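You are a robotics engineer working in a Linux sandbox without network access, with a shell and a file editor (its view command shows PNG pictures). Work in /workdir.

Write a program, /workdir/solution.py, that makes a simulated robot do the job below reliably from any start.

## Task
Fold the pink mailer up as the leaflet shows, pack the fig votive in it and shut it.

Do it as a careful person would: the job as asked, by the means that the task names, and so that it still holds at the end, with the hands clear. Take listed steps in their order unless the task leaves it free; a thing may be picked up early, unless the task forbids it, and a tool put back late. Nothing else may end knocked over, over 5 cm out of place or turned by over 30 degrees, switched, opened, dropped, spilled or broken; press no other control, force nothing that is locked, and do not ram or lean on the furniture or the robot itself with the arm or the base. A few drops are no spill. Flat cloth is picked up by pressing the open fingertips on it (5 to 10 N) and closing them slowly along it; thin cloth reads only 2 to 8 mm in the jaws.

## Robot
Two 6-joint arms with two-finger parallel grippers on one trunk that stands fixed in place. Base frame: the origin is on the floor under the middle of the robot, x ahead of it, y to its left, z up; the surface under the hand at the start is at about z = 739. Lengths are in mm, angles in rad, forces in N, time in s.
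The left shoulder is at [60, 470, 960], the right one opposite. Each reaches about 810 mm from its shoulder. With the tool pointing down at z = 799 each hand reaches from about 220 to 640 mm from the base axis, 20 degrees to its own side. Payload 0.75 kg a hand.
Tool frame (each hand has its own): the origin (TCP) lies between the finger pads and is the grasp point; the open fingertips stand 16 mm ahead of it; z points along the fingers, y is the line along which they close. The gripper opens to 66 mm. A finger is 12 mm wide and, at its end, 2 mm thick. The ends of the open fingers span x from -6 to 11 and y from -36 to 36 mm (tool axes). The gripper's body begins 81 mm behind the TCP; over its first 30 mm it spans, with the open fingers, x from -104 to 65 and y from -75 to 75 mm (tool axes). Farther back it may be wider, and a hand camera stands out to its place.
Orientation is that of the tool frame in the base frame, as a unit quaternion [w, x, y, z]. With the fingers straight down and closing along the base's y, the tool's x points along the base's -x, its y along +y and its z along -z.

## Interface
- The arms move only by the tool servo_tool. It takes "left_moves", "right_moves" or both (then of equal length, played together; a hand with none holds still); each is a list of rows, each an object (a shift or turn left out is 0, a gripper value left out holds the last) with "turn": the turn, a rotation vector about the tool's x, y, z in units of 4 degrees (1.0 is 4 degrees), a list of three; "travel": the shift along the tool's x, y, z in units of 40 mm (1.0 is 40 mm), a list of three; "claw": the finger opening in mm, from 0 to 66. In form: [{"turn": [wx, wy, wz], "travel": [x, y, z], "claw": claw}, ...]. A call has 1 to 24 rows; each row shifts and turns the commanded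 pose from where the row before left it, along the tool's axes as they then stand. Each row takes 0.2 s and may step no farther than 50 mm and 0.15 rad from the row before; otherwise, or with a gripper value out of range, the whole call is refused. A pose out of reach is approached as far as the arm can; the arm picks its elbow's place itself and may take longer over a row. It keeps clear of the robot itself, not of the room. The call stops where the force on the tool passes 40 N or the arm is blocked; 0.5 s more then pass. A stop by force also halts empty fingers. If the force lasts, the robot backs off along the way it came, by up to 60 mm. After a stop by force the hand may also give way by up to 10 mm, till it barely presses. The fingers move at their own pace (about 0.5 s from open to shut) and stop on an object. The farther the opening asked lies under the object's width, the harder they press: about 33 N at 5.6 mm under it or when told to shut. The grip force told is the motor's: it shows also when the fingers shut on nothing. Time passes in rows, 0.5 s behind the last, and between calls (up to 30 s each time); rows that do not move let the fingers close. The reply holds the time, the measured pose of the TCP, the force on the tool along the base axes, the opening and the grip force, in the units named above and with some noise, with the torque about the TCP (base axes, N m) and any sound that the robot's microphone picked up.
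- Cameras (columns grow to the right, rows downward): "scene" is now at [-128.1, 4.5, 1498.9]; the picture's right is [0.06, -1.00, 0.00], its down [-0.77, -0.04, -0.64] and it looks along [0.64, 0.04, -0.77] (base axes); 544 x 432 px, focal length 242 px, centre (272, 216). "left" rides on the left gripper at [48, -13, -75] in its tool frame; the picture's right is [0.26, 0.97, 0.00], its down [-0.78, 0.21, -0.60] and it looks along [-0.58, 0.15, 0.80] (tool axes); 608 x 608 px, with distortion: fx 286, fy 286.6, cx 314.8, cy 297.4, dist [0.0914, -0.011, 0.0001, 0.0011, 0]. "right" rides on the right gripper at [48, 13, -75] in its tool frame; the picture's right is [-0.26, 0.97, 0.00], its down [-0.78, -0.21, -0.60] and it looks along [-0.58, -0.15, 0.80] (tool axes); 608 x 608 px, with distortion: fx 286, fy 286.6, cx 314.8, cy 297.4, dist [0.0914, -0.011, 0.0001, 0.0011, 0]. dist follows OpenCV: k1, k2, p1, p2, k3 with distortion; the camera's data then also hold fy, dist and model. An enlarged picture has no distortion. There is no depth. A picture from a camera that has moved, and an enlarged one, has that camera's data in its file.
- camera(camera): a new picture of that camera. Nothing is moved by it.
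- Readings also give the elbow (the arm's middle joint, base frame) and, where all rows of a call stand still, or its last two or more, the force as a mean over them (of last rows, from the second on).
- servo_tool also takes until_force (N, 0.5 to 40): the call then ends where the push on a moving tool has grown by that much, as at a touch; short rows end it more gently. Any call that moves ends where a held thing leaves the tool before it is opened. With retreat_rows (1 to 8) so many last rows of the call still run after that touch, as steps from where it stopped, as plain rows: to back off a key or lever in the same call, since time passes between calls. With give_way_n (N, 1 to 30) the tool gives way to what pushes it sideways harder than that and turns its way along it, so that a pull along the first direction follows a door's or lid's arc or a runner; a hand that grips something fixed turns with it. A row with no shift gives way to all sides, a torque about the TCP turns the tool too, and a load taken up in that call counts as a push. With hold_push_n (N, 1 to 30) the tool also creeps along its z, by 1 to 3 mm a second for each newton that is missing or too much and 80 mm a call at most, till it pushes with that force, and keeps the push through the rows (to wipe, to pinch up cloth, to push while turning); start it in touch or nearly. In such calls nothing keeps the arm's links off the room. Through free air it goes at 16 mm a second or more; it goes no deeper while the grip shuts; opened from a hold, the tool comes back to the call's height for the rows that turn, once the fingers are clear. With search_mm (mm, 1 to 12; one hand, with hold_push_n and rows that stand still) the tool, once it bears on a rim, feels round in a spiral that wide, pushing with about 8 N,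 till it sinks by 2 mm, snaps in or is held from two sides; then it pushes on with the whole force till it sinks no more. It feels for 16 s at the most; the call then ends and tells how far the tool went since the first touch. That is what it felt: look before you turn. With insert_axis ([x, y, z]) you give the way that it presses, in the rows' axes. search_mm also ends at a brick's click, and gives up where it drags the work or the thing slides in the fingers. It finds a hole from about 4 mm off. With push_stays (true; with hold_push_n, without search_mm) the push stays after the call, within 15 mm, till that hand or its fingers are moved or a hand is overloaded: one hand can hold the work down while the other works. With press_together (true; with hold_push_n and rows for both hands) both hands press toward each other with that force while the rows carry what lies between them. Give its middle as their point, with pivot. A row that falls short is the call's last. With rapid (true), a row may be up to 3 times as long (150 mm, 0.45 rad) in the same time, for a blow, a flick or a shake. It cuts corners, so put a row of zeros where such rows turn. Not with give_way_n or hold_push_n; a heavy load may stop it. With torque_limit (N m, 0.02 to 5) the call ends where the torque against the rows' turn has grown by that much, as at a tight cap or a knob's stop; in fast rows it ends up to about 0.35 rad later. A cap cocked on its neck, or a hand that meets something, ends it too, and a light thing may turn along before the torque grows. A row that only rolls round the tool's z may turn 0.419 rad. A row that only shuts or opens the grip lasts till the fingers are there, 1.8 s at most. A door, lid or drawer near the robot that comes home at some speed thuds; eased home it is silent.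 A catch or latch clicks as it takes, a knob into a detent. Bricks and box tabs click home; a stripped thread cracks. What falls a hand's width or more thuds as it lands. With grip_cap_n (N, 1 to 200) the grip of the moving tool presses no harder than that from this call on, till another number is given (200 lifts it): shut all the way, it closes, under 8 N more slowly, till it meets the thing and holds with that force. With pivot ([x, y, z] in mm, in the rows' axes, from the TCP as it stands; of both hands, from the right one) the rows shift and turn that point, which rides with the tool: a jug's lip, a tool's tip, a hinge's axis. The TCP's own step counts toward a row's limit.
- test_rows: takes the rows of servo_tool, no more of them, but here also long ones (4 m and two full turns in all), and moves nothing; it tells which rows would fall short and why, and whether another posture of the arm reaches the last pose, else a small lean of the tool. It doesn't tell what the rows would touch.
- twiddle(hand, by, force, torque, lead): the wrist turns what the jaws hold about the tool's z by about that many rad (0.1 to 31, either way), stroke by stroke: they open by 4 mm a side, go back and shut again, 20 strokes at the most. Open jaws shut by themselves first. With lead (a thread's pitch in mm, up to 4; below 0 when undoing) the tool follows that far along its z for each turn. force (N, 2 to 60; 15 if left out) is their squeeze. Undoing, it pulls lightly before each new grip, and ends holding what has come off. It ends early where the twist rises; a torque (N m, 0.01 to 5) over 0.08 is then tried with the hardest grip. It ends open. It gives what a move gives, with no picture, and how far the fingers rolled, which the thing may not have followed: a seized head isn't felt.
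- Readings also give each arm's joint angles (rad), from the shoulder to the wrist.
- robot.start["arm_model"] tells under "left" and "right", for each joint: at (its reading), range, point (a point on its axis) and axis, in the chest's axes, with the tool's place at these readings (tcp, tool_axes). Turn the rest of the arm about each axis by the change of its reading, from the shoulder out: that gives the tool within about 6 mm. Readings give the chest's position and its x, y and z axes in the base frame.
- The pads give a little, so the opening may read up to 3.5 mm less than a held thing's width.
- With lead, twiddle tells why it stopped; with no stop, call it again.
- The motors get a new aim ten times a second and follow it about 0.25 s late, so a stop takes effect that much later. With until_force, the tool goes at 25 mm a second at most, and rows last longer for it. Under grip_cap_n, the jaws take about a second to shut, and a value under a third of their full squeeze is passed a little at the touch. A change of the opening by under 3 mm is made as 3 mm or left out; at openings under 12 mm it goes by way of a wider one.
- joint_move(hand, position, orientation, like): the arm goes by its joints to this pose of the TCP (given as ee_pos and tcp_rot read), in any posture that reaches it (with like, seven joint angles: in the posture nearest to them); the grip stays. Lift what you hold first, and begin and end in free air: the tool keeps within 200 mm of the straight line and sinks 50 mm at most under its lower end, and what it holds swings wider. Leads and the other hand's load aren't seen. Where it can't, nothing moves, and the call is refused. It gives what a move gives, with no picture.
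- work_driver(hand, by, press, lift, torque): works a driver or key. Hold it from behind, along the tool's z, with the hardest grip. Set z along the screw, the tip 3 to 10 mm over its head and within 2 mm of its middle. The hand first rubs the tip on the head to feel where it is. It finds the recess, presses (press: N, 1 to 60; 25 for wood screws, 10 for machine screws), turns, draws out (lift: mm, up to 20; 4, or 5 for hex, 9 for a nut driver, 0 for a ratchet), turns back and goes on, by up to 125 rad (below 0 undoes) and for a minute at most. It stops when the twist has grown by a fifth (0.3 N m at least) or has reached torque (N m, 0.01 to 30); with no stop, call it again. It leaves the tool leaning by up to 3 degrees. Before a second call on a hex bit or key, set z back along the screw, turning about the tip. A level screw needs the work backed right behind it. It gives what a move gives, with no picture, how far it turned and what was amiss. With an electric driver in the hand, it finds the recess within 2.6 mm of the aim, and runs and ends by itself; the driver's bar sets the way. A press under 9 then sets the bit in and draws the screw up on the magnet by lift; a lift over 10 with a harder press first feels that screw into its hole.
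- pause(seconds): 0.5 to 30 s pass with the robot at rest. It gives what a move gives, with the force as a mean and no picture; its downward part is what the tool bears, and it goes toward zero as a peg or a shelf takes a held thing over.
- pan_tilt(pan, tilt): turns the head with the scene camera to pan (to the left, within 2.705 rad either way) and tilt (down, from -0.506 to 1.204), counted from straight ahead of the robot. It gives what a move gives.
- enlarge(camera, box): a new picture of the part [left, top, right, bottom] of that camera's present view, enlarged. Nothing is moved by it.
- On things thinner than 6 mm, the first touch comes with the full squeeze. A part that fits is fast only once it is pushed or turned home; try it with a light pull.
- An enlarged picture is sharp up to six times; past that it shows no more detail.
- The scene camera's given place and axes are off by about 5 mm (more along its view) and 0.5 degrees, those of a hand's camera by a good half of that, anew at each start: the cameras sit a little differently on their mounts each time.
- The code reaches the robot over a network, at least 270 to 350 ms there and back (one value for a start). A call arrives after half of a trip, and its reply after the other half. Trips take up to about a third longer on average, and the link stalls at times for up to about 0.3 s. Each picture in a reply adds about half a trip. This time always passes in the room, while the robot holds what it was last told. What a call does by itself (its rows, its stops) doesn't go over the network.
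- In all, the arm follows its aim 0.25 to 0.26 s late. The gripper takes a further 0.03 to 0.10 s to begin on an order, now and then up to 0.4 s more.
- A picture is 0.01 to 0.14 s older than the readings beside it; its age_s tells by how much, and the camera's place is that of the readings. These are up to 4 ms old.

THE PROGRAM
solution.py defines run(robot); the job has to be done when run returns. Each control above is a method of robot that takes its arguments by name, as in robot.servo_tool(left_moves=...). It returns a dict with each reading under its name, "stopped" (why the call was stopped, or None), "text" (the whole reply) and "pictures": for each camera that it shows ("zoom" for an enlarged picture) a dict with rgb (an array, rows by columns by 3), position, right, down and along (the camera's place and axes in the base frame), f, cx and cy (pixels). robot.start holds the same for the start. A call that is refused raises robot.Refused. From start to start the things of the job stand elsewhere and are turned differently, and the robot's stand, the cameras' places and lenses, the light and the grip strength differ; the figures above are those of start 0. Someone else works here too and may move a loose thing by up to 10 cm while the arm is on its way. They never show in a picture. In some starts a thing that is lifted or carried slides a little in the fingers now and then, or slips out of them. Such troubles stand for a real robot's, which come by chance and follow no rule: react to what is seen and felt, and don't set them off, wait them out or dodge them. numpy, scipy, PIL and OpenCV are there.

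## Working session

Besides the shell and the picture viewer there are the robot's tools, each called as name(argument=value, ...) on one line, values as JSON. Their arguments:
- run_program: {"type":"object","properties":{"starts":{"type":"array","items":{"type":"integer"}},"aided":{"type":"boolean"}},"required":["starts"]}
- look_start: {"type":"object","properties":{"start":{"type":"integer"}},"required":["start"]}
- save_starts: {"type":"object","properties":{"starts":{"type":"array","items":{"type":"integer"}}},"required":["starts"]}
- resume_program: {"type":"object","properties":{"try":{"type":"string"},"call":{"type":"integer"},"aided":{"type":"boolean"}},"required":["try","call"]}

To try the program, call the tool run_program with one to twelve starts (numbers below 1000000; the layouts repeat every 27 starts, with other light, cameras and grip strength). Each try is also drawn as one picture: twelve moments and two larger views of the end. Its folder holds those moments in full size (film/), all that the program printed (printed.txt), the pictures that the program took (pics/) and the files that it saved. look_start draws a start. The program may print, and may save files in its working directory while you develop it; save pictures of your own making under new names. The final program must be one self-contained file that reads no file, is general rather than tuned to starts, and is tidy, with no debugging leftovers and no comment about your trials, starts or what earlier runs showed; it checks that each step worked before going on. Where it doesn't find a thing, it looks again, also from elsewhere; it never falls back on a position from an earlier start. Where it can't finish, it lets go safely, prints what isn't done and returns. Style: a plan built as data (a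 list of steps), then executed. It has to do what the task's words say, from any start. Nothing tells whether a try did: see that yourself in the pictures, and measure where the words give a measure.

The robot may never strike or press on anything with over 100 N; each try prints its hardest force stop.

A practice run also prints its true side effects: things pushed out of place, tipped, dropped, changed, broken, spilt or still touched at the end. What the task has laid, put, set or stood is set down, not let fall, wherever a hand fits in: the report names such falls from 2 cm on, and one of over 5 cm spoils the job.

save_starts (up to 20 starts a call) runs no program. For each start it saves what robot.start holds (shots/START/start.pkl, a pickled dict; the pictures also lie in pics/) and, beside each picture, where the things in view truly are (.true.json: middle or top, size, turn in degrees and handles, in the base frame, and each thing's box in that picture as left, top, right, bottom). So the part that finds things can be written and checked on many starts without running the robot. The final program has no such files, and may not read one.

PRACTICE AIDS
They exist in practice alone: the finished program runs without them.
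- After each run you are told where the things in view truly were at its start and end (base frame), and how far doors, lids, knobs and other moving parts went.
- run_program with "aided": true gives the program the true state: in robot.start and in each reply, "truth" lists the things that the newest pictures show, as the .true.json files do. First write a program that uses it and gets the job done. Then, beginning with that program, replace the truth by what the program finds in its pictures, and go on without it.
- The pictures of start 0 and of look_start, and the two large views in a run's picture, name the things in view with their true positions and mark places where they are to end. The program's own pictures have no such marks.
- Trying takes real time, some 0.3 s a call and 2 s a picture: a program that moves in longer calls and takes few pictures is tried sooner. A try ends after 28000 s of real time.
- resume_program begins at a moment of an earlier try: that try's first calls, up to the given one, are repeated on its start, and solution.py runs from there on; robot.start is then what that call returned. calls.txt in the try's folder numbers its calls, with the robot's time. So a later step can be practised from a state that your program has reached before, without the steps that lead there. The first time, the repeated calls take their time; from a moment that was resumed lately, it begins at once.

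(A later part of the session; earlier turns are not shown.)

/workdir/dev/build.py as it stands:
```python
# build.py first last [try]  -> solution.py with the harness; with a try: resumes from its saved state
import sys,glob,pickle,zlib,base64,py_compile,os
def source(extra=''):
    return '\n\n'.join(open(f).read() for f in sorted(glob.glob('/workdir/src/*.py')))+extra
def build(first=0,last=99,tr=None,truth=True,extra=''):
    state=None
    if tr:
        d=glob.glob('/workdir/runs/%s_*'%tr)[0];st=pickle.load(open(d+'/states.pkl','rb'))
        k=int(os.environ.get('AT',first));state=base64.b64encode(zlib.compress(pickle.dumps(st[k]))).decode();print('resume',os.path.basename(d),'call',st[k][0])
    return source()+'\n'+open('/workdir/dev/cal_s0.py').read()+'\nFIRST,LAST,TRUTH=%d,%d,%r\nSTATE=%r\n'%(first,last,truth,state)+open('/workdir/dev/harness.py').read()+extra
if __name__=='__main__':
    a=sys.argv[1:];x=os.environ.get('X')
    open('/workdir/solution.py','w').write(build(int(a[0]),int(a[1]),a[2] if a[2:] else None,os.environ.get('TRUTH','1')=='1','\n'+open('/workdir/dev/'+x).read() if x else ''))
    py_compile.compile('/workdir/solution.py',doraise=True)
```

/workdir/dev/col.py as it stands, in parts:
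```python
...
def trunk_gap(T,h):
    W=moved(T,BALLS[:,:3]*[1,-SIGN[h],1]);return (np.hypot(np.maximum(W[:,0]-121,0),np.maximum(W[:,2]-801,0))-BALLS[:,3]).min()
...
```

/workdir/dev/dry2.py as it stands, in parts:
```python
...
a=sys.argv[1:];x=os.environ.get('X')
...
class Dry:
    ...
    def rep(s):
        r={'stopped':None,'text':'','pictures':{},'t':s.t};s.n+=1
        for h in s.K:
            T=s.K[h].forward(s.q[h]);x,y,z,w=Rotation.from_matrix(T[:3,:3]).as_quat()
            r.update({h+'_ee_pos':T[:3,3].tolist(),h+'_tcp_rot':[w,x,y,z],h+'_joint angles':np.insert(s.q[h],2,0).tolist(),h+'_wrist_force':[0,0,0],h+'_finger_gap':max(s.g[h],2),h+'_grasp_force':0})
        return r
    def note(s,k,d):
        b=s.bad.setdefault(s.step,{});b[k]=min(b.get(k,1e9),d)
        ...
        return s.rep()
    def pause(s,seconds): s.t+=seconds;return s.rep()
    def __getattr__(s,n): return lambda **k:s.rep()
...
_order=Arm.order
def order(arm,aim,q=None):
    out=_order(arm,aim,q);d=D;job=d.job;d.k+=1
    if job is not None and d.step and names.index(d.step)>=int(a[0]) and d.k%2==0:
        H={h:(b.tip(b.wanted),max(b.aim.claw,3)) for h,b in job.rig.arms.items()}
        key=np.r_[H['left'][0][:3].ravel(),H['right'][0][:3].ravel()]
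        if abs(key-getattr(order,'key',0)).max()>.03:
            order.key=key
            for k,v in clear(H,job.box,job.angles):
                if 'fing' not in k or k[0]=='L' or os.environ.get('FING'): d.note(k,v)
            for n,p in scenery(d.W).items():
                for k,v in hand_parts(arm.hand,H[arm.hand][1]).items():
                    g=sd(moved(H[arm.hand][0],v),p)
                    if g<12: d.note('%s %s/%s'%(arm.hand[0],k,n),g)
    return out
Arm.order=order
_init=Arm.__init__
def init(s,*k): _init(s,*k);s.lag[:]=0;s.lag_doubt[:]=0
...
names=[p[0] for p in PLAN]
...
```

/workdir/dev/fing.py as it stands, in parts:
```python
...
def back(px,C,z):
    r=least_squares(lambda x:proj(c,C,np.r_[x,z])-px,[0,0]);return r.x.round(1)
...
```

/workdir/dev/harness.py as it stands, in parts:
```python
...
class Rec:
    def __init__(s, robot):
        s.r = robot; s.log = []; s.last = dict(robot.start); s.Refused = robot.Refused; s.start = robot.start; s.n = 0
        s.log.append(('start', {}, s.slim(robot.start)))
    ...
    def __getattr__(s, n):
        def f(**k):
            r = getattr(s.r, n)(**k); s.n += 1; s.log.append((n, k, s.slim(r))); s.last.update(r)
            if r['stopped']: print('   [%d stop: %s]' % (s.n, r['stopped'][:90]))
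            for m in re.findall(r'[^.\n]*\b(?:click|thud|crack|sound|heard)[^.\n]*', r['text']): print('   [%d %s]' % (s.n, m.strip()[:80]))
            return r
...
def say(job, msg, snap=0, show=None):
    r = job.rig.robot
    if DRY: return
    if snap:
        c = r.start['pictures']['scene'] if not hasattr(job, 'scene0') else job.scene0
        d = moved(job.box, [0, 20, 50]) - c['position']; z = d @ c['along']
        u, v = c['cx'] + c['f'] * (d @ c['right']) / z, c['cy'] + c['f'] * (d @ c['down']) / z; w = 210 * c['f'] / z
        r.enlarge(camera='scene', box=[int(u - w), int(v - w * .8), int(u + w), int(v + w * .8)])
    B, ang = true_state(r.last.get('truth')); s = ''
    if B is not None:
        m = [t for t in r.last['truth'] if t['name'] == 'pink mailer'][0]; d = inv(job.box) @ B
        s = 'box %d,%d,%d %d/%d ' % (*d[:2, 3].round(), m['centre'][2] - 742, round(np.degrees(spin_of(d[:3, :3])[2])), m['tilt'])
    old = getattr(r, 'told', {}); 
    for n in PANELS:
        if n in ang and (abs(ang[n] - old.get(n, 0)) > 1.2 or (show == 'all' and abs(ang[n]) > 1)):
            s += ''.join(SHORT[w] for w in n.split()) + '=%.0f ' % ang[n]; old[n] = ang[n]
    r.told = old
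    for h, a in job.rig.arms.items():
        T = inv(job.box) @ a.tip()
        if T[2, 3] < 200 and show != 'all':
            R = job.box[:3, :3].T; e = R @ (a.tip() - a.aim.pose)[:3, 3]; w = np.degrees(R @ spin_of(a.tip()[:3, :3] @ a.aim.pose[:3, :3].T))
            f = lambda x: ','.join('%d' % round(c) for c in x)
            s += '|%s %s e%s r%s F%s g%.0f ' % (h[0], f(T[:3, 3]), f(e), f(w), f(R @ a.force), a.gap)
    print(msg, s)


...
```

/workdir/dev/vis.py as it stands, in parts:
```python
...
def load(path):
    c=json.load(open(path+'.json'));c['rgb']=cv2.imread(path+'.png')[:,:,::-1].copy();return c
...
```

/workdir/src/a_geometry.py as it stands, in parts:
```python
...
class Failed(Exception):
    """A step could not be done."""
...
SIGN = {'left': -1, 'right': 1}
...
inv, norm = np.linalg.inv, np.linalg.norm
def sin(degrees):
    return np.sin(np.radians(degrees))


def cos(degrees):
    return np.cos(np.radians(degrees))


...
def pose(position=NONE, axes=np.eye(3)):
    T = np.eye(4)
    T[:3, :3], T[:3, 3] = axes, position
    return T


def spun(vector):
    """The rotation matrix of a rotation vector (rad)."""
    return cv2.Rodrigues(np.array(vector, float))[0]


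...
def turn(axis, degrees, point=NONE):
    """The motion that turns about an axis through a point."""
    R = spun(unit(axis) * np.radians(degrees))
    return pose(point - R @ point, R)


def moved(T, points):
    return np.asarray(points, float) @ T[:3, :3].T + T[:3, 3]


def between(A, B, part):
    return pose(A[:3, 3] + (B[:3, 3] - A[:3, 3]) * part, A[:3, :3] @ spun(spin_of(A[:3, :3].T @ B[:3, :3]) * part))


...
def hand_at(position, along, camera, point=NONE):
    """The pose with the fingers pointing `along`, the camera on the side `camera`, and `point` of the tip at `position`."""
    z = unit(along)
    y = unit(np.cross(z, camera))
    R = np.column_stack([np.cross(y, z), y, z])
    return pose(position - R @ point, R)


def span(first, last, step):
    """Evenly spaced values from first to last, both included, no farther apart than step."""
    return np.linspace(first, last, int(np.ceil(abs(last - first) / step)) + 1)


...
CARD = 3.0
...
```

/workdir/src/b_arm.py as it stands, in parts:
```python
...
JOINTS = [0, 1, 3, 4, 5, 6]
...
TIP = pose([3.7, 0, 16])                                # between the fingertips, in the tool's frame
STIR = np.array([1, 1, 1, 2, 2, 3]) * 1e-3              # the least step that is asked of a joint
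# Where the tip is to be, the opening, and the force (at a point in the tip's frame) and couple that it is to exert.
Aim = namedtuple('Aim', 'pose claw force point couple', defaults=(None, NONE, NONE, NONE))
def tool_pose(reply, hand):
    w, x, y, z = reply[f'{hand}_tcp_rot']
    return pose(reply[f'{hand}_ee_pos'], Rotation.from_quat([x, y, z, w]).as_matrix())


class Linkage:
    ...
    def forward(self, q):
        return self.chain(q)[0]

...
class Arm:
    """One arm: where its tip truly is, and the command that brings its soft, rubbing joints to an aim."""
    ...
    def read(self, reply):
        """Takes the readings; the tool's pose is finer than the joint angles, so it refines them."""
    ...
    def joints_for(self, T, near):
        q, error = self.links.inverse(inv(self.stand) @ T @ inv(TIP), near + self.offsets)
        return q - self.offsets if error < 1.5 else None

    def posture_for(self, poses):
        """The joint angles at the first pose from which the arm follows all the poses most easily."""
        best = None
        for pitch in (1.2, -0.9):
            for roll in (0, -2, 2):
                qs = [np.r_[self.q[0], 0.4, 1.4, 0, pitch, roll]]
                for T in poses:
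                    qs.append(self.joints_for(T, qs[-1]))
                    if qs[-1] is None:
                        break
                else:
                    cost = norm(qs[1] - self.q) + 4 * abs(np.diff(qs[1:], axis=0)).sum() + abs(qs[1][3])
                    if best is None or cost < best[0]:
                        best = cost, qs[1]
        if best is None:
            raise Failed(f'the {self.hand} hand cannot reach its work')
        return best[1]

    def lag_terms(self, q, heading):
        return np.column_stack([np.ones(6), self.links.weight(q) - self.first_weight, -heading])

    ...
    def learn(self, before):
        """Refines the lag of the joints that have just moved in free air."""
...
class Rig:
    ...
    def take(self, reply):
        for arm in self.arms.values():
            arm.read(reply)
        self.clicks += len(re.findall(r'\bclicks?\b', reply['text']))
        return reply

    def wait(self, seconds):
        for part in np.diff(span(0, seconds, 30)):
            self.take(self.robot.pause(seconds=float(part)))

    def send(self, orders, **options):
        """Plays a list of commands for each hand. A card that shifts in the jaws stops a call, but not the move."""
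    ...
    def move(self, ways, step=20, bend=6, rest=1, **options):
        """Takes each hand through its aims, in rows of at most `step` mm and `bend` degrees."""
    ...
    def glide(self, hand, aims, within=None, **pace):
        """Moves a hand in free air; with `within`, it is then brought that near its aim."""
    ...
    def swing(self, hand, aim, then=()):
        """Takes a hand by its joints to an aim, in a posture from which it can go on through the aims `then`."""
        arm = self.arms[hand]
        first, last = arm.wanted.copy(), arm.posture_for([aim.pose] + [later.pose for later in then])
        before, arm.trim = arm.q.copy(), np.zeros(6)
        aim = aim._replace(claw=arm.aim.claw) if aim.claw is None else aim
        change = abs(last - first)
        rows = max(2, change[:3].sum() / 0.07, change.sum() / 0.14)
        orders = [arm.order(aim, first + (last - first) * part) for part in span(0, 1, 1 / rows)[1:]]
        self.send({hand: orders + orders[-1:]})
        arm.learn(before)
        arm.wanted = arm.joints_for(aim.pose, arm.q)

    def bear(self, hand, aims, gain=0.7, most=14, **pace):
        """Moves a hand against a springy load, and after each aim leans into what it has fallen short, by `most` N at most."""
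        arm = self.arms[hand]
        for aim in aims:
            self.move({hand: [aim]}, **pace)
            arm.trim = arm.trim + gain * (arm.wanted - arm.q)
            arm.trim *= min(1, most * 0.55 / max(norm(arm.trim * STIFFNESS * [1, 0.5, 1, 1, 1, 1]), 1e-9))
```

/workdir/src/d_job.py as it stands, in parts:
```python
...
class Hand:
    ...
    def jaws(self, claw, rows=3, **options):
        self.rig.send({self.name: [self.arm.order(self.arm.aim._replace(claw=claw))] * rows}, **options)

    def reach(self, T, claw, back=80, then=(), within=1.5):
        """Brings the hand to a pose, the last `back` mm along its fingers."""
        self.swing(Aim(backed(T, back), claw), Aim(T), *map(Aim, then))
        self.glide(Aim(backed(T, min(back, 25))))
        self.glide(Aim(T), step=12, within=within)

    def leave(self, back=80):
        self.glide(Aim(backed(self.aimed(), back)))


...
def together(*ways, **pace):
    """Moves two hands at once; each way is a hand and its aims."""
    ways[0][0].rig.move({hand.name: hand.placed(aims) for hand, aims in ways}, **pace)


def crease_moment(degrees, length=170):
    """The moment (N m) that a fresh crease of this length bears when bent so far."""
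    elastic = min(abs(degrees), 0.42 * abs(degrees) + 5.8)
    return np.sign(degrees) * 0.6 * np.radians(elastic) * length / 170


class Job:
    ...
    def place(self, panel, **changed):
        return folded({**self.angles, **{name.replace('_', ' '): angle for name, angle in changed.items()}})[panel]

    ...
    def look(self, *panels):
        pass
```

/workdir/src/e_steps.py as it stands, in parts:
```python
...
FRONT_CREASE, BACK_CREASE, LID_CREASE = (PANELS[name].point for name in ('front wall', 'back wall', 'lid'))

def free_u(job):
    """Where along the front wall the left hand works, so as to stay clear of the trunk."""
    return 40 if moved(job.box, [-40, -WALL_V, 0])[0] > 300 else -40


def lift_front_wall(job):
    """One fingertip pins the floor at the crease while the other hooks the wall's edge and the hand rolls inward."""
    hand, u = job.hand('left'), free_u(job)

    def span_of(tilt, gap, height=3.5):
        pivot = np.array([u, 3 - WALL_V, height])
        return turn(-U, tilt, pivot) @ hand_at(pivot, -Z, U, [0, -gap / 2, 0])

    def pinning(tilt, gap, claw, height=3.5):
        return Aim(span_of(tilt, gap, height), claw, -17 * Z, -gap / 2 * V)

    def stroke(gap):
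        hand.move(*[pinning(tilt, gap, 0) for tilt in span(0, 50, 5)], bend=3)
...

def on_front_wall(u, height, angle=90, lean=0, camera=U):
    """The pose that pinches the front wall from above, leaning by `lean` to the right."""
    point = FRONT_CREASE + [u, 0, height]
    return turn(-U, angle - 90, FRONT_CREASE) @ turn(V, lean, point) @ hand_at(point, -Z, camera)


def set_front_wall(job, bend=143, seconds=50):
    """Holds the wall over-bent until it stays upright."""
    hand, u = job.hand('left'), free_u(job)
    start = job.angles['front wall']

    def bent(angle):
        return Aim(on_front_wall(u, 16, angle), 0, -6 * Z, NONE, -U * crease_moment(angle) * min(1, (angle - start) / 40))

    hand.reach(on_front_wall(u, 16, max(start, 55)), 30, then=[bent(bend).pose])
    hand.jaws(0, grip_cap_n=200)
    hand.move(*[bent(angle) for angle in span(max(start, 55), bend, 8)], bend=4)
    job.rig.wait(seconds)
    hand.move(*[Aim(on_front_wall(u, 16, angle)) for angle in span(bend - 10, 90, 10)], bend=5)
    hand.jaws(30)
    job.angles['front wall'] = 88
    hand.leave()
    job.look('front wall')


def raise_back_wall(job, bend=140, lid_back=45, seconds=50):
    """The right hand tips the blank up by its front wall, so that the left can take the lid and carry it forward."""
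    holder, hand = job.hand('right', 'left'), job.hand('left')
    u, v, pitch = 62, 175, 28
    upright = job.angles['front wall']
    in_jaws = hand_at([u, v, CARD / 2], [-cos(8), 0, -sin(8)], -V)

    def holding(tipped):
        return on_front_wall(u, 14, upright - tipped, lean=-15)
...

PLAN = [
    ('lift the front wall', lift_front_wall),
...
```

```bash
cd /workdir; python3 - <<'EOF'
s=open('src/e_steps.py').read()
i=s.index('def raise_back_wall');j=s.index('PLAN = [')
s=s[:i]+'''TIPPED = 30


def holding(tipped):
    """The left hand's hold on the front wall, with the blank tipped up so far."""
    return on_front_wall(22, 14, 90 - tipped, lean=-20, camera=-U)


def tip_blank(job):
    """The left hand tips the blank up by its front wall and turns its lid toward the right hand."""
    holder = job.hand('left', 'right')
    x, y, z = job.box[:3, 3]
    goal = pose([max(x, 375), y, z], spun(Z * np.radians(-105)))
    turning = [pose(8 * Z * (0 < part < 1)) @ between(np.eye(4), inv(job.box) @ goal, part) @ holding(TIPPED + 6) for part in span(0, 1, 0.1)]
    holder.reach(holding(0), 30, then=turning)
    holder.jaws(0, grip_cap_n=200)
    holder.move(*[Aim(holding(tipped)) for tipped in span(0, TIPPED + 6, 6)], bend=3)
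    say(job, 'tipped')
    holder.glide(*map(Aim, turning), step=8, bend=3, within=2)
    job.box = goal
    job.look()


def raise_back_wall(job, bend=140, lid_back=45, seconds=50):
    """The right hand takes the lid and carries it forward, which bends the back wall up and the lid back."""
    holder, hand = job.hand('left', 'right'), job.hand('right')
    in_jaws = hand_at([47, 190, CARD / 2], [-cos(5), 0, -sin(5)], -V)

    def carrying(wall, lid, floor=0):
        floor_place = turn(U, floor, FRONT_CREASE)
        T = floor_place @ job.place('lid', back_wall=wall, lid=lid) @ in_jaws
        hinge = moved(floor_place @ job.place('back wall', back_wall=wall), LID_CREASE)
        along, across = np.array([[0, cos(wall + floor), sin(wall + floor)], [0, -sin(wall + floor), cos(wall + floor)]])
        sideways = (crease_moment(wall) - crease_moment(lid)) / 0.059
        force = sideways * across - np.interp(wall, [0, 20, 90, 140], [0, 11, 8, 0]) * along
        return Aim(T, 0, force, moved(inv(T), hinge), crease_moment(lid) * U)

    way = [(0, 0, TIPPED), (15, 12, 20), (30, 10, 10), (45, 5, 0), (60, 0, 0), (75, 0, 0), (90, 0, 0)]
    way += [(wall, -lid_back * (wall - 90) / (bend - 90), 0) for wall in span(100, bend, 10)]
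    aims = [carrying(*angles) for angles in way]
    hand.reach(aims[0].pose, 60, back=115, then=[aim.pose for aim in aims], within=3)
    say(job, 'there', snap=1)
    hand.jaws(0, grip_cap_n=200)
    say(job, 'taken')
    for aim, (wall, lid, floor) in zip(aims[1:], way[1:]):
        together((hand, [aim]), (holder, [Aim(holding(floor), 0, -0.6 * aim.force[1] * V - 3 * Z)]), step=8, bend=4)
        say(job, f'wall {wall:.0f} lid {lid:.0f}')
    say(job, 'bent', snap=1)
    job.rig.wait(seconds)
    say(job, 'held')
    rest = [Aim(job.place('lid', back_wall=wall, lid=lid) @ in_jaws) for wall, lid in [(115, -0.8 * lid_back), (90, -0.55 * lid_back)]]
    together((hand, rest), (holder, [Aim(holding(0))] * 2), step=8, bend=4)
    hand.jaws(50)
    say(job, 'free', snap=1)
    job.angles.update({'back wall': 88, 'lid': -0.55 * lid_back})
    hand.leave(110)
    job.look('back wall', 'lid')


PLAN = [
    ('lift the front wall', lift_front_wall),
    ('set the front wall', set_front_wall),
    ('tip the blank up', tip_blank),
    ('raise the back wall', raise_back_wall),
]
'''
s=s.replace("on_front_wall(u, 16,","on_front_wall(u, 20,")
open('src/e_steps.py','w').write(s)
s=open('src/b_arm.py').read()
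i=s.index("        first, last = arm.wanted.copy(), arm.posture_for");j=s.index("    def bear(")
s=s[:i]+'''        q = arm.posture_for([aim.pose] + [later.pose for later in then])
        before, arm.trim = arm.q.copy(), np.zeros(6)
        if aim.claw is not None and abs(aim.claw - arm.aim.claw) > 1:
            self.send({hand: [(arm.command, aim.claw)]})
        arm.command, _ = arm.order(aim._replace(claw=arm.aim.claw) if aim.claw is None else aim, q)
        x, y, z, w = Rotation.from_matrix(arm.command[:3, :3]).as_quat().tolist()
        reply = self.take(self.robot.joint_move(hand=hand, position=arm.command[:3, 3].tolist(), orientation=[w, x, y, z],
                                                like=np.insert(q, 2, 0).tolist()))
        if reply['stopped']:
            arm.command = tool_pose(reply, hand)
            raise Failed(reply['stopped'])
        arm.learn(before)

'''+s[j:]
open('src/b_arm.py','w').write(s)
s=open('dev/dry2.py').read()
s=s.replace("    def pause(s,seconds)","""    def joint_move(s,hand,position,orientation,like):
        q0,q1=s.q[hand],np.array(like)[JOINTS];arm=s.job.rig.arms[hand] if s.job else None
        for p in span(0,1,.05):
            q=q0+(q1-q0)*p
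            if arm and s.step:
                w=arm.wanted;arm.wanted=q;check(arm);arm.wanted=w
                g=trunk_gap(s.K[hand].forward(q),hand)
                if g<8: s.note(hand[0]+' swing trunk',g)
        s.q[hand]=q1;s.T[hand]=s.K[hand].forward(q1);s.t+=3;return s.rep()
    def pause(s,seconds)""")
s=s.replace("            s.t+=.2\n","""            S=np.outer([-130,-165,-200],Z);g=norm(moved(s.T['left'],S)[:,None]-moved(s.T['right'],S),axis=2).min()
            if g<160: s.note('wrists',g)
            s.t+=.2
""")
s=s.replace("""    out=_order(arm,aim,q);d=D;job=d.job;d.k+=1
    if job is not None and d.step and names.index(d.step)>=int(a[0]) and d.k%2==0:""","""    out=_order(arm,aim,q);D.k+=1
    if D.k%2==0: check(arm)
    return out
def check(arm):
    d=D;job=d.job
    if job is not None and d.step and names.index(d.step)>=int(a[0]):""").replace("""k,n),g)
    return out
""","""k,n),g)
""")
open('dev/dry2.py','w').write(s)
EOF
cd dev; time python3 dry2.py 0 3
```

```text
start 0 [392.  53.] 66 calls 188 s
    tip the blank up: l cam/front wall 7; l cam/left front ear -2
    raise the back wall: l singular 7; l jump -103; l cam/front wall 7
FAILED the left hand cannot reach its work ['raise_back_wall:595', 'together:452', 'move:353', 'order:59']
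start 1 [392. 124.] 50 calls 124 s
    tip the blank up: l cam/front wall 7; l cam/left front ear -2
FAILED the left hand cannot reach its work ['raise_back_wall:595', 'together:452', 'move:353', 'order:59']
start 2 [322. 124.] 50 calls 124 s
    tip the blank up: l cam/front wall 1; l trunk -26; l cmd trunk -26; l cam/left front ear -5; l rail/left front ear -4
FAILED the left hand cannot reach its work ['set_front_wall:539', 'reach:438', 'swing:431', 'swing:372']
start 5 [357.  88.] 26 calls 38 s
FAILED the left hand cannot reach its work ['raise_back_wall:595', 'together:452', 'move:353', 'order:59']
start 7 [357. 159.] 50 calls 124 s
    tip the blank up: l cam/front wall 5; l trunk -6; l cam/left front ear -5; l rail/left front ear 6; l cmd trunk -6
start 8 [428.  88.] 66 calls 188 s
    tip the blank up: l cam/front wall 7; l cam/left front ear -2
    raise the back wall: l singular 2; l cam/front wall 7
real	0m40.624s
user	0m39.585s
sys	0m1.114s
```

```bash
cd /workdir/dev; cat > k.py <<'EOF'
# helpers for posture studies
from build import source
import pickle,json
exec(source());exec(open('/workdir/dev/col.py').read())
np.set_printoptions(suppress=True,linewidth=200,precision=2)
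LAY={0:(392,53),1:(392,124),2:(322,124),5:(357,88),7:(357,159),8:(428,88)}
class R0:
    start=pickle.load(open('/workdir/shots/0/start.pkl','rb'))
def frame(x,y,yaw): return pose([x,y,741],spun(Z*np.radians(yaw)))
def follow(hand,poses):
    a=Arm(R0.start,hand)
    try: q=a.posture_for(poses)
    except Failed: return None
    out=[]
    for T in poses: q=a.joints_for(T,q);out.append(q)
    return np.array(out)
def brief(hand,poses):
    Q=follow(hand,poses)
    if Q is None: return 'unreachable'
    return 'q2 %.2f..%.2f el %.2f..%.2f q4 %.1f..%.1f q5 %.2f..%.2f q6 %.1f..%.1f trunk %d'%(*[f(Q[:,j]) for j in (1,2,3,4,5) for f in (min,max)],min(trunk_gap(T@inv(TIP),hand) for T in poses))
EOF
cat > an11.py <<'EOF'
exec(open('k.py').read())
print(Arm(R0.start,'left').links.range)
for lean in (-20,0,15):
  for n,(x,y) in LAY.items():
    B1=frame(x,y,-45);B2=frame(max(x,375),y,-105)
    h=lambda t:on_front_wall(22,14,90-t,lean=lean,camera=-U)
    P=[B1@h(t) for t in span(0,36,6)]+[between(B1,B2,p)@h(36) for p in span(0,1,.1)]+[B2@h(t) for t in span(36,0,6)]
    print(lean,n,brief('left',P))
EOF
python3 an11.py
```

```text
[[-3.05  3.05]
 [-1.82  1.22]
 [ 0.03  3.11]
 [-3.05  3.05]
 [-1.83  2.2 ]
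 [-3.05  3.05]]
-20 0 q2 0.56..0.99 el 1.12..2.04 q4 -2.3..0.4 q5 0.10..1.12 q6 -1.3..1.4 trunk 16
-20 1 q2 0.46..0.80 el 1.54..2.28 q4 -2.6..3.0 q5 -0.94..-0.05 q6 -2.9..1.7 trunk 16
-20 2 q2 0.44..0.75 el 1.64..2.32 q4 -2.6..2.9 q5 -0.99..-0.05 q6 -2.6..1.7 trunk -28
-20 5 unreachable
-20 7 q2 0.39..0.70 el 1.76..2.43 q4 -2.5..3.0 q5 -0.90..-0.12 q6 -2.8..1.5 trunk -8
-20 8 q2 0.55..0.93 el 1.26..2.09 q4 -2.8..-0.1 q5 -0.73..1.01 q6 0.2..1.8 trunk 51
0 0 unreachable
0 1 q2 0.51..0.99 el 1.10..2.10 q4 -1.4..0.0 q5 0.44..1.36 q6 -0.9..0.6 trunk 12
0 2 q2 0.49..0.91 el 1.27..2.12 q4 -1.4..0.0 q5 0.46..1.35 q6 -0.9..0.7 trunk -19
0 5 q2 0.56..1.07 el 0.93..1.98 q4 -1.2..0.0 q5 0.51..1.48 q6 -0.8..0.6 trunk -7
0 7 q2 0.44..0.84 el 1.40..2.25 q4 -1.6..0.0 q5 0.39..1.25 q6 -0.9..0.8 trunk -7
0 8 q2 0.61..1.22 el 0.62..1.90 q4 -1.2..0.0 q5 0.48..1.55 q6 -0.9..0.4 trunk 48
15 0 unreachable
15 1 unreachable
15 2 q2 0.61..1.10 el 0.90..1.92 q4 -1.0..0.1 q5 0.80..1.69 q6 -0.7..0.6 trunk -15
15 5 unreachable
15 7 q2 0.54..1.01 el 1.07..2.06 q4 -1.1..0.0 q5 0.74..1.58 q6 -0.7..0.6 trunk -8
15 8 unreachable
```

```bash
cd /workdir; python3 - <<'EOF'
s=open('src/b_arm.py').read()
i=s.index("    def posture_for(");j=s.index("    def lag_terms")
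s=s[:i]+'''    def route(self, poses):
        """The best posture for following the poses: its margin to what hinders the arm, and its first joint angles."""
        balls = np.array([moved(inv(self.stand) @ T @ inv(TIP), HULL[:, :3] * [1, -SIGN[self.hand], 1]) for T in poses])
        trunk = (np.hypot(*np.maximum(balls[..., ::2] - TRUNK_EDGE, 0).T).T - HULL[:, 3]).min()
        best = -np.inf, None
        for pitch, roll in [(1.2, 0), (1.2, -2), (1.2, 2), (-0.9, 0), (-0.9, -2), (-0.9, 2)]:
            qs = [np.r_[-0.6 * SIGN[self.hand], 0.4, 1.4, 0, pitch, roll] * [-1, 1, 1, 1, 1, 1]]
            for T in poses:
                qs.append(self.joints_for(T, qs[-1]))
                if qs[-1] is None:
                    break
            else:
                qs = np.array(qs[1:])
                room = np.minimum(qs - self.links.range[:, 0], self.links.range[:, 1] - qs) * [1, 2.5, 1, 1, 1, 1]
                margin = min(room.min(), abs(qs[:, 4]).min(), trunk / 50, 0.55)
                margin -= 0.02 * (abs(np.diff(qs, axis=0)).sum() + norm(qs[0] - self.q)) + 0.1 * max(abs(qs[:, 3]).max() - 1.6, 0)
                best = max(best, (margin, qs[0]), key=lambda entry: entry[0])
        return best

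'''+s[j:]
s=s.replace("qs = [np.r_[-0.6 * SIGN[self.hand], 0.4, 1.4, 0, pitch, roll] * [-1, 1, 1, 1, 1, 1]]","qs = [np.array([0.8, 0.4, 1.4, 0, pitch, roll])]")
s=s.replace('''        q = arm.posture_for([aim.pose] + [later.pose for later in then])
''','''        q = arm.route([aim.pose] + [later.pose for later in then])[1]
        if q is None:
            raise Failed(f'the {hand} hand cannot reach its work')
''')
s=s.replace("# Where the tip is to be,","""# The robot keeps these balls round the hand (middle and radius) away from the trunk's upper front edge (x, z).
HULL = np.array([[0, 35, 10, 66], [0, -35, 10, 66], [6, 39, -41, 83], [6, -39, -41, 83], [9, -34, -93, 103]])
TRUNK_EDGE = np.array([121, 801])
# Where the tip is to be,""")
open('src/b_arm.py','w').write(s)
s=open('src/d_job.py').read()
s=s.replace('''    def reach(self, T''','''    def easiest(self, choices, poses_of):
        """The choice whose poses the arm follows with the most margin."""
        return max(choices, key=lambda choice: self.arm.route([self.frame @ T @ self.mirror for T in poses_of(choice)])[0])

    def reach(self, T''')
open('src/d_job.py','w').write(s)
s=open('src/e_steps.py').read()
i=s.index('def free_u');j=s.index('def lift_front_wall')
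s=s[:i]+'''def on_front_wall(u, height, angle=90, lean=0, camera=U):
    """The pose that pinches the front wall from above, leaning by `lean` to the right."""
    point = FRONT_CREASE + [u, 0, height]
    return turn(-U, angle - 90, FRONT_CREASE) @ turn(V, lean, point) @ hand_at(point, -Z, camera)


'''+s[j:]
i=s.rindex('def on_front_wall');j=s.index('def set_front_wall')
s=s[:i]+s[j:]
s=s.replace('''    hand, u = job.hand('left'), free_u(job)

    def span_of''','''    hand = job.hand('left')
    u = hand.easiest([40, 25, -25, -40], lambda u: [pose(-30 * V) @ on_front_wall(u, 0), on_front_wall(u, 0, 140)])

    def span_of''')
s=s.replace('''    hand, u = job.hand('left'), free_u(job)
    start = job.angles['front wall']
''','''    hand, start = job.hand('left'), job.angles['front wall']
    u = hand.easiest([40, 25, -25, -40], lambda u: [on_front_wall(u, 20, angle) for angle in (max(start, 55), 90, bend)])
''')
i=s.index('TIPPED = 30');j=s.index('def raise_back_wall')
s=s[:i]+'''TIPPED, RAISED, DROOP = 20, 35, 8


def tip_blank(job):
    """The left hand tips the blank up by its front wall and turns its lid toward the right hand."""
    holder = job.hand('left', 'right')
    x, y, z = job.box[:3, 3]
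    goal = pose([max(x, 365), y, z], spun(Z * np.radians(-105)))

    def way(grip):
        up = [pose(RAISED * part * Z) @ turn(U, (TIPPED + DROOP) * part, FRONT_CREASE) @ grip for part in span(0, 1, 0.25)]
        return up + [between(np.eye(4), inv(job.box) @ goal, part) @ up[-1] for part in span(0.1, 1, 0.15)]

    grips = [on_front_wall(u, 18, lean=lean, camera=-U) for u in (22, 36) for lean in (-14, -7, 0)]
    job.grip = holder.easiest(grips, lambda grip: way(grip) + [inv(job.box) @ goal @ grip])
    holder.reach(job.grip, 30, then=way(job.grip))
    holder.jaws(0, grip_cap_n=200)
    holder.glide(*map(Aim, way(job.grip)), step=8, bend=3, within=2)
    job.box = goal
    say(job, 'tipped', snap=1)


'''+s[j:]
s=s.replace('''    def carrying(wall, lid, floor=0):
        floor_place = turn(U, floor, FRONT_CREASE)
''','''    def carrying(wall, lid, floor=0, height=0):
        floor_place = pose(height * Z) @ turn(U, floor, FRONT_CREASE)
''')
s=s.replace("way = [(0, 0, TIPPED), (15, 12, 20), (30, 10, 10), (45, 5, 0), (60, 0, 0), (75, 0, 0), (90, 0, 0)]","way = [(0, 0, TIPPED, RAISED), (12, 12, 18, 18), (25, 12, 14, 4), (38, 10, 6, 0), (50, 8, 0, 0), (70, 4, 0, 0), (90, 0, 0, 0)]")
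s=s.replace("/ (bend - 90), 0) for wall","/ (bend - 90), 0, 0) for wall")
s=s.replace('''(wall, lid, floor) in zip(aims[1:], way[1:]):
        together((hand, [aim]), (holder, [Aim(holding(floor), 0, -0.6 * aim.force[1] * V - 3 * Z)]), step=8, bend=4)''','''(wall, lid, floor, height) in zip(aims[1:], way[1:]):
        hold = pose(height * Z) @ turn(U, floor, FRONT_CREASE) @ job.grip
        together((hand, [aim]), (holder, [Aim(hold, 0, -0.7 * aim.force[1] * V - 3 * Z * (height == 0))]), step=8, bend=4)''')
s=s.replace("[Aim(holding(0))] * 2","[Aim(job.grip)] * 2")
open('src/e_steps.py','w').write(s)
s=open('dev/k.py').read()
s=s.replace("""    try: q=a.posture_for(poses)
    except Failed: return None
""","""    q=a.route(poses)[1]
    if q is None: return None
""")
open('dev/k.py','w').write(s)
EOF
cd dev; time python3 dry2.py 0 3
```

```text
start 0 [392.  53.] 65 calls 186 s
    set the front wall: l rail/back wall 6
    raise the back wall: r rail/votives 11; Ldummy/Rrail 13; Lrail/Rfing-1 12; Lrail/Rfing+1 12; Ldummy/Rfing+1 2
start 1 [392. 124.] 65 calls 186 s
    set the front wall: l rail/back wall 6
    raise the back wall: r rail/votives 11; Ldummy/Rrail -8; wrists 157; Lrail/Rfing+1 -2; Lrail/Rfing-1 -1; Ldummy/Rfing+1 -4; Ldummy/Rbody 3; Ldummy/Rdummy 5; Lbody/Rfing+1 9; Lfing+1/Rfing+1 13
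start 2 [322. 124.] 65 calls 187 s
    raise the back wall: r rail/votives 8; Ldummy/Rrail -8; Lrail/Rfing+1 -2; Lrail/Rfing-1 -1; Ldummy/Rfing+1 -4; Ldummy/Rbody 3; Ldummy/Rdummy 5; r cmd trunk -14; Lbody/Rfing+1 9; Lfing+1/Rfing+1 13
start 5 [357.  88.] 65 calls 186 s
    set the front wall: l rail/back wall 6
    raise the back wall: r rail/votives 10; Ldummy/Rrail 0; Lrail/Rfing+1 0; Lrail/Rfing-1 1; Ldummy/Rfing+1 -3; r cmd trunk -5
start 7 [357. 159.] 65 calls 187 s
    raise the back wall: r rail/votives 10; Ldummy/Rrail 0; Lrail/Rfing+1 0; Lrail/Rfing-1 1; Ldummy/Rfing+1 -3; r cmd trunk -23
start 8 [428.  88.] 65 calls 187 s
    raise the back wall: r rail/votives 11; Ldummy/Rrail 0; Lrail/Rfing+1 0; Lrail/Rfing-1 0; Ldummy/Rfing+1 1; Lbody/Rfing+1 14
real	1m1.967s
user	1m1.658s
sys	0m0.432s
```

```bash
cd /workdir; python3 - <<'EOF'
s=open('src/e_steps.py').read()
s=s.replace("20, 35, 8","20, 45, 8").replace("max(x, 365)","max(x, 380)").replace("lid_back=45","lid_back=52").replace("(12, 12, 18, 18), (25, 12, 14, 4)","(12, 12, 18, 22), (25, 12, 14, 5)")
s=s.replace("turn(U, floor, FRONT_CREASE) @ job.grip\n","turn(U, floor + np.interp(wall, [90, 125], [0, 16]), FRONT_CREASE) @ job.grip\n")
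s=s.replace("[Aim(job.grip)] * 2","[Aim(turn(U, out, FRONT_CREASE) @ job.grip) for out in (14, 0)]")
s=s.replace("    job.look('back wall', 'lid')\n","    holder.jaws(30)\n    job.look('back wall', 'lid')\n")
open('src/e_steps.py','w').write(s)
EOF
cd dev; time python3 dry2.py 2 3 0 1 2 7; python3 build.py 0 3
```

```text
start 0 [392.  53.] 66 calls 187 s
    raise the back wall: Ldummy/Rrail 13
start 1 [392. 124.] 66 calls 187 s
    raise the back wall: Ldummy/Rrail 1; wrists 158
start 2 [322. 124.] 66 calls 187 s
    raise the back wall: Ldummy/Rrail 1; wrists 159; r cmd trunk 6
start 7 [357. 159.] 66 calls 187 s
    raise the back wall: Ldummy/Rrail 1; wrists 157; r cmd trunk -2
real	0m24.455s
user	0m24.398s
sys	0m0.212s
```

run_program(starts=[0], aided=true)

```text
start 0: the program ran to its end; ended at 65 s after 31 calls; force stops 0; side effects: none; picture: runs/034_start0/film.png
truly, at the start (base frame, mm): pink mailer middle [392.0, 53.0, 742.0], turned -45.0 degrees; fig votive middle [608.0, -151.0, 768.0], turned 139.0 degrees; pink mailer inside top [395.0, 56.0, 744.0], turned -45.0 degrees; pink mailer left back ear middle [375.0, 191.0, 743.0], turned to -0.0 degrees (shut 90.0, open 0.0); pink mailer left lid wing middle [444.0, 244.0, 743.0], turned to 0.0 degrees (shut 90.0, open 0.0); pink mailer left outer wall middle [309.0, 137.0, 742.0], turned to -0.0 degrees (shut 90.0, open 0.0); pink mailer left wall top middle [286.0, 160.0, 742.0], turned to -0.0 degrees (shut 90.0, open 0.0); pink mailer back wall middle [453.0, 114.0, 743.0], turned to 0.2 degrees (shut 90.0, open 0.0); pink mailer left inner wall middle [263.0, 183.0, 742.0], turned to -0.0 degrees (shut 90.0, open 0.0); grey silicone mat middle [482.0, 125.0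, 741.0], turned -135.0 degrees; pink mailer lid middle [513.0, 174.0, 743.0], turned to 0.1 degrees (shut 90.0, open 0.0); pink mailer right front ear middle [410.0, -84.0, 742.0], turned to 0.0 degrees (shut 90.0, open 0.0); pink mailer front wall middle [332.0, -7.0, 742.0], turned to 0.0 degrees (shut 90.0, open 0.0); pink mailer left front ear middle [255.0, 71.0, 742.0], turned to 0.0 degrees (shut 90.0, open 0.0); pink mailer tuck flap middle [570.0, 231.0, 744.0], turned to -0.0 degrees (shut 90.0, open 0.0); pink mailer right outer wall middle [476.0, -30.0, 742.0], turned to -0.0 degrees (shut 90.0, open 0.0)
truly, at the end (base frame, mm): pink mailer middle [399.0, 58.0, 742.0], turned -45.0 degrees; fig votive middle [608.0, -151.0, 768.0], turned 139.0 degrees; pink mailer inside top [402.0, 61.0, 744.0], turned -45.0 degrees; pink mailer front wall middle [345.0, 4.0, 763.0], turned to 46.1 degrees (shut 90.0, open 0.0); pink mailer left front ear middle [268.0, 82.0, 762.0], turned to 0.1 degrees (shut 90.0, open 0.0); pink mailer right front ear middle [423.0, -74.0, 762.0], turned to 0.0 degrees (shut 90.0, open 0.0); pink mailer left outer wall middle [316.0, 142.0, 742.0], turned to -0.0 degrees (shut 90.0, open 0.0); pink mailer left wall top middle [293.0, 165.0, 742.0], turned to -0.0 degrees (shut 90.0, open 0.0); pink mailer right outer wall middle [482.0, -26.0, 742.0], turned to -0.0 degrees (shut 90.0, open 0.0); pink mailer back wall middle [460.0, 119.0, 743.0], turned to 0.3 degrees (shut 90.0, open 0.0); pink mailer left inner wall middle [270.0, 188.0, 742.0], turned to -0.0 degrees (shut 90.0, open 0.0); pink mailer left back ear middle [382.0, 195.0, 743.0], turned to 0.3 degrees (shut 90.0, open 0.0); pink mailer right wall top middle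 [505.0, -49.0, 742.0], turned to -0.0 degrees (shut 90.0, open 0.0); grey silicone mat middle [482.0, 125.0, 741.0], turned -135.0 degrees; pink mailer right back ear middle [537.0, 40.0, 743.0], turned to 0.0 degrees (shut 90.0, open 0.0); pink mailer right inner wall middle [528.0, -72.0, 742.0], turned to -0.0 degrees (shut 90.0, open 0.0)
truly, parts that move: pink mailer left back ear turns from 90 (shut) to 0 (open) degrees: -0 at the start, -0 to 0.3 on the way, 0.3 at the end; pink mailer left lid wing turns from 90 (shut) to 0 (open) degrees: 0 at the start, 0 to 0 on the way, 0 at the end; pink mailer left outer wall turns from 90 (shut) to 0 (open) degrees: -0 at the start, -0 to 0.1 on the way, -0 at the end; pink mailer left wall top turns from 90 (shut) to 0 (open) degrees: -0 at the start, -0 to -0 on the way, -0 at the end; pink mailer back wall turns from 90 (shut) to 0 (open) degrees: 0.2 at the start, 0.2 to 2.9 on the way, 0.3 at the end; pink mailer left inner wall turns from 90 (shut) to 0 (open) degrees: -0 at the start, -0 to -0 on the way, -0 at the end; pink mailer lid turns from 90 (shut) to 0 (open) degrees: 0.1 at the start, 0.1 to 0.1 on the way, 0.1 at the end; pink mailer right front ear turns from 90 (shut) to 0 (open) degrees: 0 at the start, 0 to 0 on the way, 0 at the end
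== 0 lift the front wall (call 2, t=4)
   [20 stop: stopped in row 3 (left hand): the held thing left the tool; the commanded pose is now the ]
   [23 stop: stopped in row 4 (left hand): the held thing left the tool; the commanded pose is now the ]
   [25 stop: stopped in row 3 (left hand): the held thing left the tool; the commanded pose is now the ]
Traceback (most recent call last):
  File "solution.py", line 727, in dev_run
    action(job, *args)
    ~~~~~~^^^^^^^^^^^^
  File "solution.py", line 534, in lift_front_wall
    job.look('front wall')
    ~~~~~~~~^^^^^^^^^^^^^^
  File "solution.py", line 704, in true_look
    say(job, 'look', snap=1, show='all')
    ~~~^^^^^^^^^^^^^^^^^^^^^^^^^^^^^^^^^
  File "solution.py", line 689, in say
    if n in ang and (abs(ang[n] - old.get(n, 0)) > 1.2 or (show == 'all' and abs(ang[n]) > 1)):
                                  ^^^^^^^
AttributeError: 'function' object has no attribute 'get'
```

```bash
cd /workdir/dev; sed -i "s/s.start = robot.start; s.n = 0/s.start = robot.start; s.n = 0; s.told = {}/; s/old = getattr(r, 'told', {}); /old = r.told/; s/r\['stopped'\]\[:90\]/r['stopped'][11:75]/" harness.py; python3 build.py 0 3
```

```text
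(no output)
```

run_program(starts=[0], aided=true)

```text
start 0: the program ran to its end; ended at 47 s after 20 calls; force stops 1, the hardest at 40 N; side effects: vt mailer is still touched; vt mailer front is still touched; picture: runs/035_start0/film.png
truly, at the start (base frame, mm): pink mailer middle [392.0, 53.0, 742.0], turned -45.0 degrees; fig votive middle [608.0, -151.0, 768.0], turned 139.0 degrees; pink mailer inside top [395.0, 56.0, 744.0], turned -45.0 degrees; pink mailer left back ear middle [375.0, 191.0, 743.0], turned to -0.0 degrees (shut 90.0, open 0.0); pink mailer left lid wing middle [444.0, 244.0, 743.0], turned to 0.0 degrees (shut 90.0, open 0.0); pink mailer left outer wall middle [309.0, 137.0, 742.0], turned to -0.0 degrees (shut 90.0, open 0.0); pink mailer left wall top middle [286.0, 160.0, 742.0], turned to -0.0 degrees (shut 90.0, open 0.0); pink mailer back wall middle [453.0, 114.0, 743.0], turned to 0.2 degrees (shut 90.0, open 0.0); pink mailer left inner wall middle [263.0, 183.0, 742.0], turned to -0.0 degrees (shut 90.0, open 0.0); grey silicone mat middle [482.0, 125.0, 741.0], turned -135.0 degrees; pink mailer lid middle [513.0, 174.0, 743.0], turned to 0.1 degrees (shut 90.0, open 0.0); pink mailer right front ear middle [410.0, -84.0, 742.0], turned to 0.0 degrees (shut 90.0, open 0.0); pink mailer front wall middle [332.0, -7.0, 742.0], turned to 0.0 degrees (shut 90.0, open 0.0); pink mailer left front ear middle [255.0, 71.0, 742.0], turned to 0.0 degrees (shut 90.0, open 0.0); pink mailer tuck flap middle [570.0, 231.0, 744.0], turned to -0.0 degrees (shut 90.0, open 0.0); pink mailer right outer wall middle [476.0, -30.0, 742.0], turned to -0.0 degrees (shut 90.0, open 0.0)
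truly, at the end (base frame, mm): pink mailer middle [393.0, 54.0, 742.0], turned -45.0 degrees; fig votive middle [608.0, -151.0, 768.0], turned 139.0 degrees; pink mailer inside top [396.0, 56.0, 744.0], turned -45.0 degrees; pink mailer front wall middle [336.0, -4.0, 758.0], turned to 32.9 degrees (shut 90.0, open 0.0); pink mailer left front ear middle [259.0, 74.0, 757.0], turned to 0.0 degrees (shut 90.0, open 0.0); pink mailer right front ear middle [414.0, -81.0, 757.0], turned to 0.0 degrees (shut 90.0, open 0.0); pink mailer left outer wall middle [310.0, 137.0, 742.0], turned to 0.4 degrees (shut 90.0, open 0.0); pink mailer left wall top middle [286.0, 160.0, 743.0], turned to -0.0 degrees (shut 90.0, open 0.0); pink mailer right outer wall middle [477.0, -30.0, 742.0], turned to 0.2 degrees (shut 90.0, open 0.0); pink mailer back wall middle [454.0, 115.0, 743.0], turned to 0.4 degrees (shut 90.0, open 0.0); pink mailer left inner wall middle [263.0, 183.0, 743.0], turned to -0.0 degrees (shut 90.0, open 0.0); pink mailer right wall top middle [500.0, -53.0, 742.0], turned to -0.0 degrees (shut 90.0, open 0.0); pink mailer left back ear middle [375.0, 191.0, 743.0], turned to 0.1 degrees (shut 90.0, open 0.0); grey silicone mat middle [482.0, 125.0, 741.0], turned -135.0 degrees; pink mailer right back ear middle [531.0, 36.0, 743.0], turned to 0.0 degrees (shut 90.0, open 0.0); pink mailer right inner wall middle [523.0, -76.0, 743.0], turned to -0.0 degrees (shut 90.0, open 0.0)
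truly, parts that move: pink mailer left back ear turns from 90 (shut) to 0 (open) degrees: -0 at the start, -0 to 0.1 on the way, 0.1 at the end; pink mailer left lid wing turns from 90 (shut) to 0 (open) degrees: 0 at the start, 0 to 0 on the way, 0 at the end; pink mailer left outer wall turns from 90 (shut) to 0 (open) degrees: -0 at the start, -0 to 0.4 on the way, 0.4 at the end; pink mailer left wall top turns from 90 (shut) to 0 (open) degrees: -0 at the start, -0 to -0 on the way, -0 at the end; pink mailer back wall turns from 90 (shut) to 0 (open) degrees: 0.2 at the start, 0.2 to 0.4 on the way, 0.4 at the end; pink mailer left inner wall turns from 90 (shut) to 0 (open) degrees: -0 at the start, -0 to -0 on the way, -0 at the end; pink mailer lid turns from 90 (shut) to 0 (open) degrees: 0.1 at the start, 0.1 to 0.1 on the way, 0.1 at the end; pink mailer right front ear turns from 90 (shut) to 0 (open) degrees: 0 at the start, 0 to 0 on the way, 0 at the end
== 0 lift the front wall (call 2, t=4)
   [20 stop: row 8 (left hand): the force on the tool passed its limit at 40 ]
FAILED stopped in row 8 (left hand): the force on the tool passed its limit at 40 N (the readings are from after the stop); the commanded pose is now the measured one ['lift_front_wall:527', 'stroke:519', 'move:428', 'move:358']
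```

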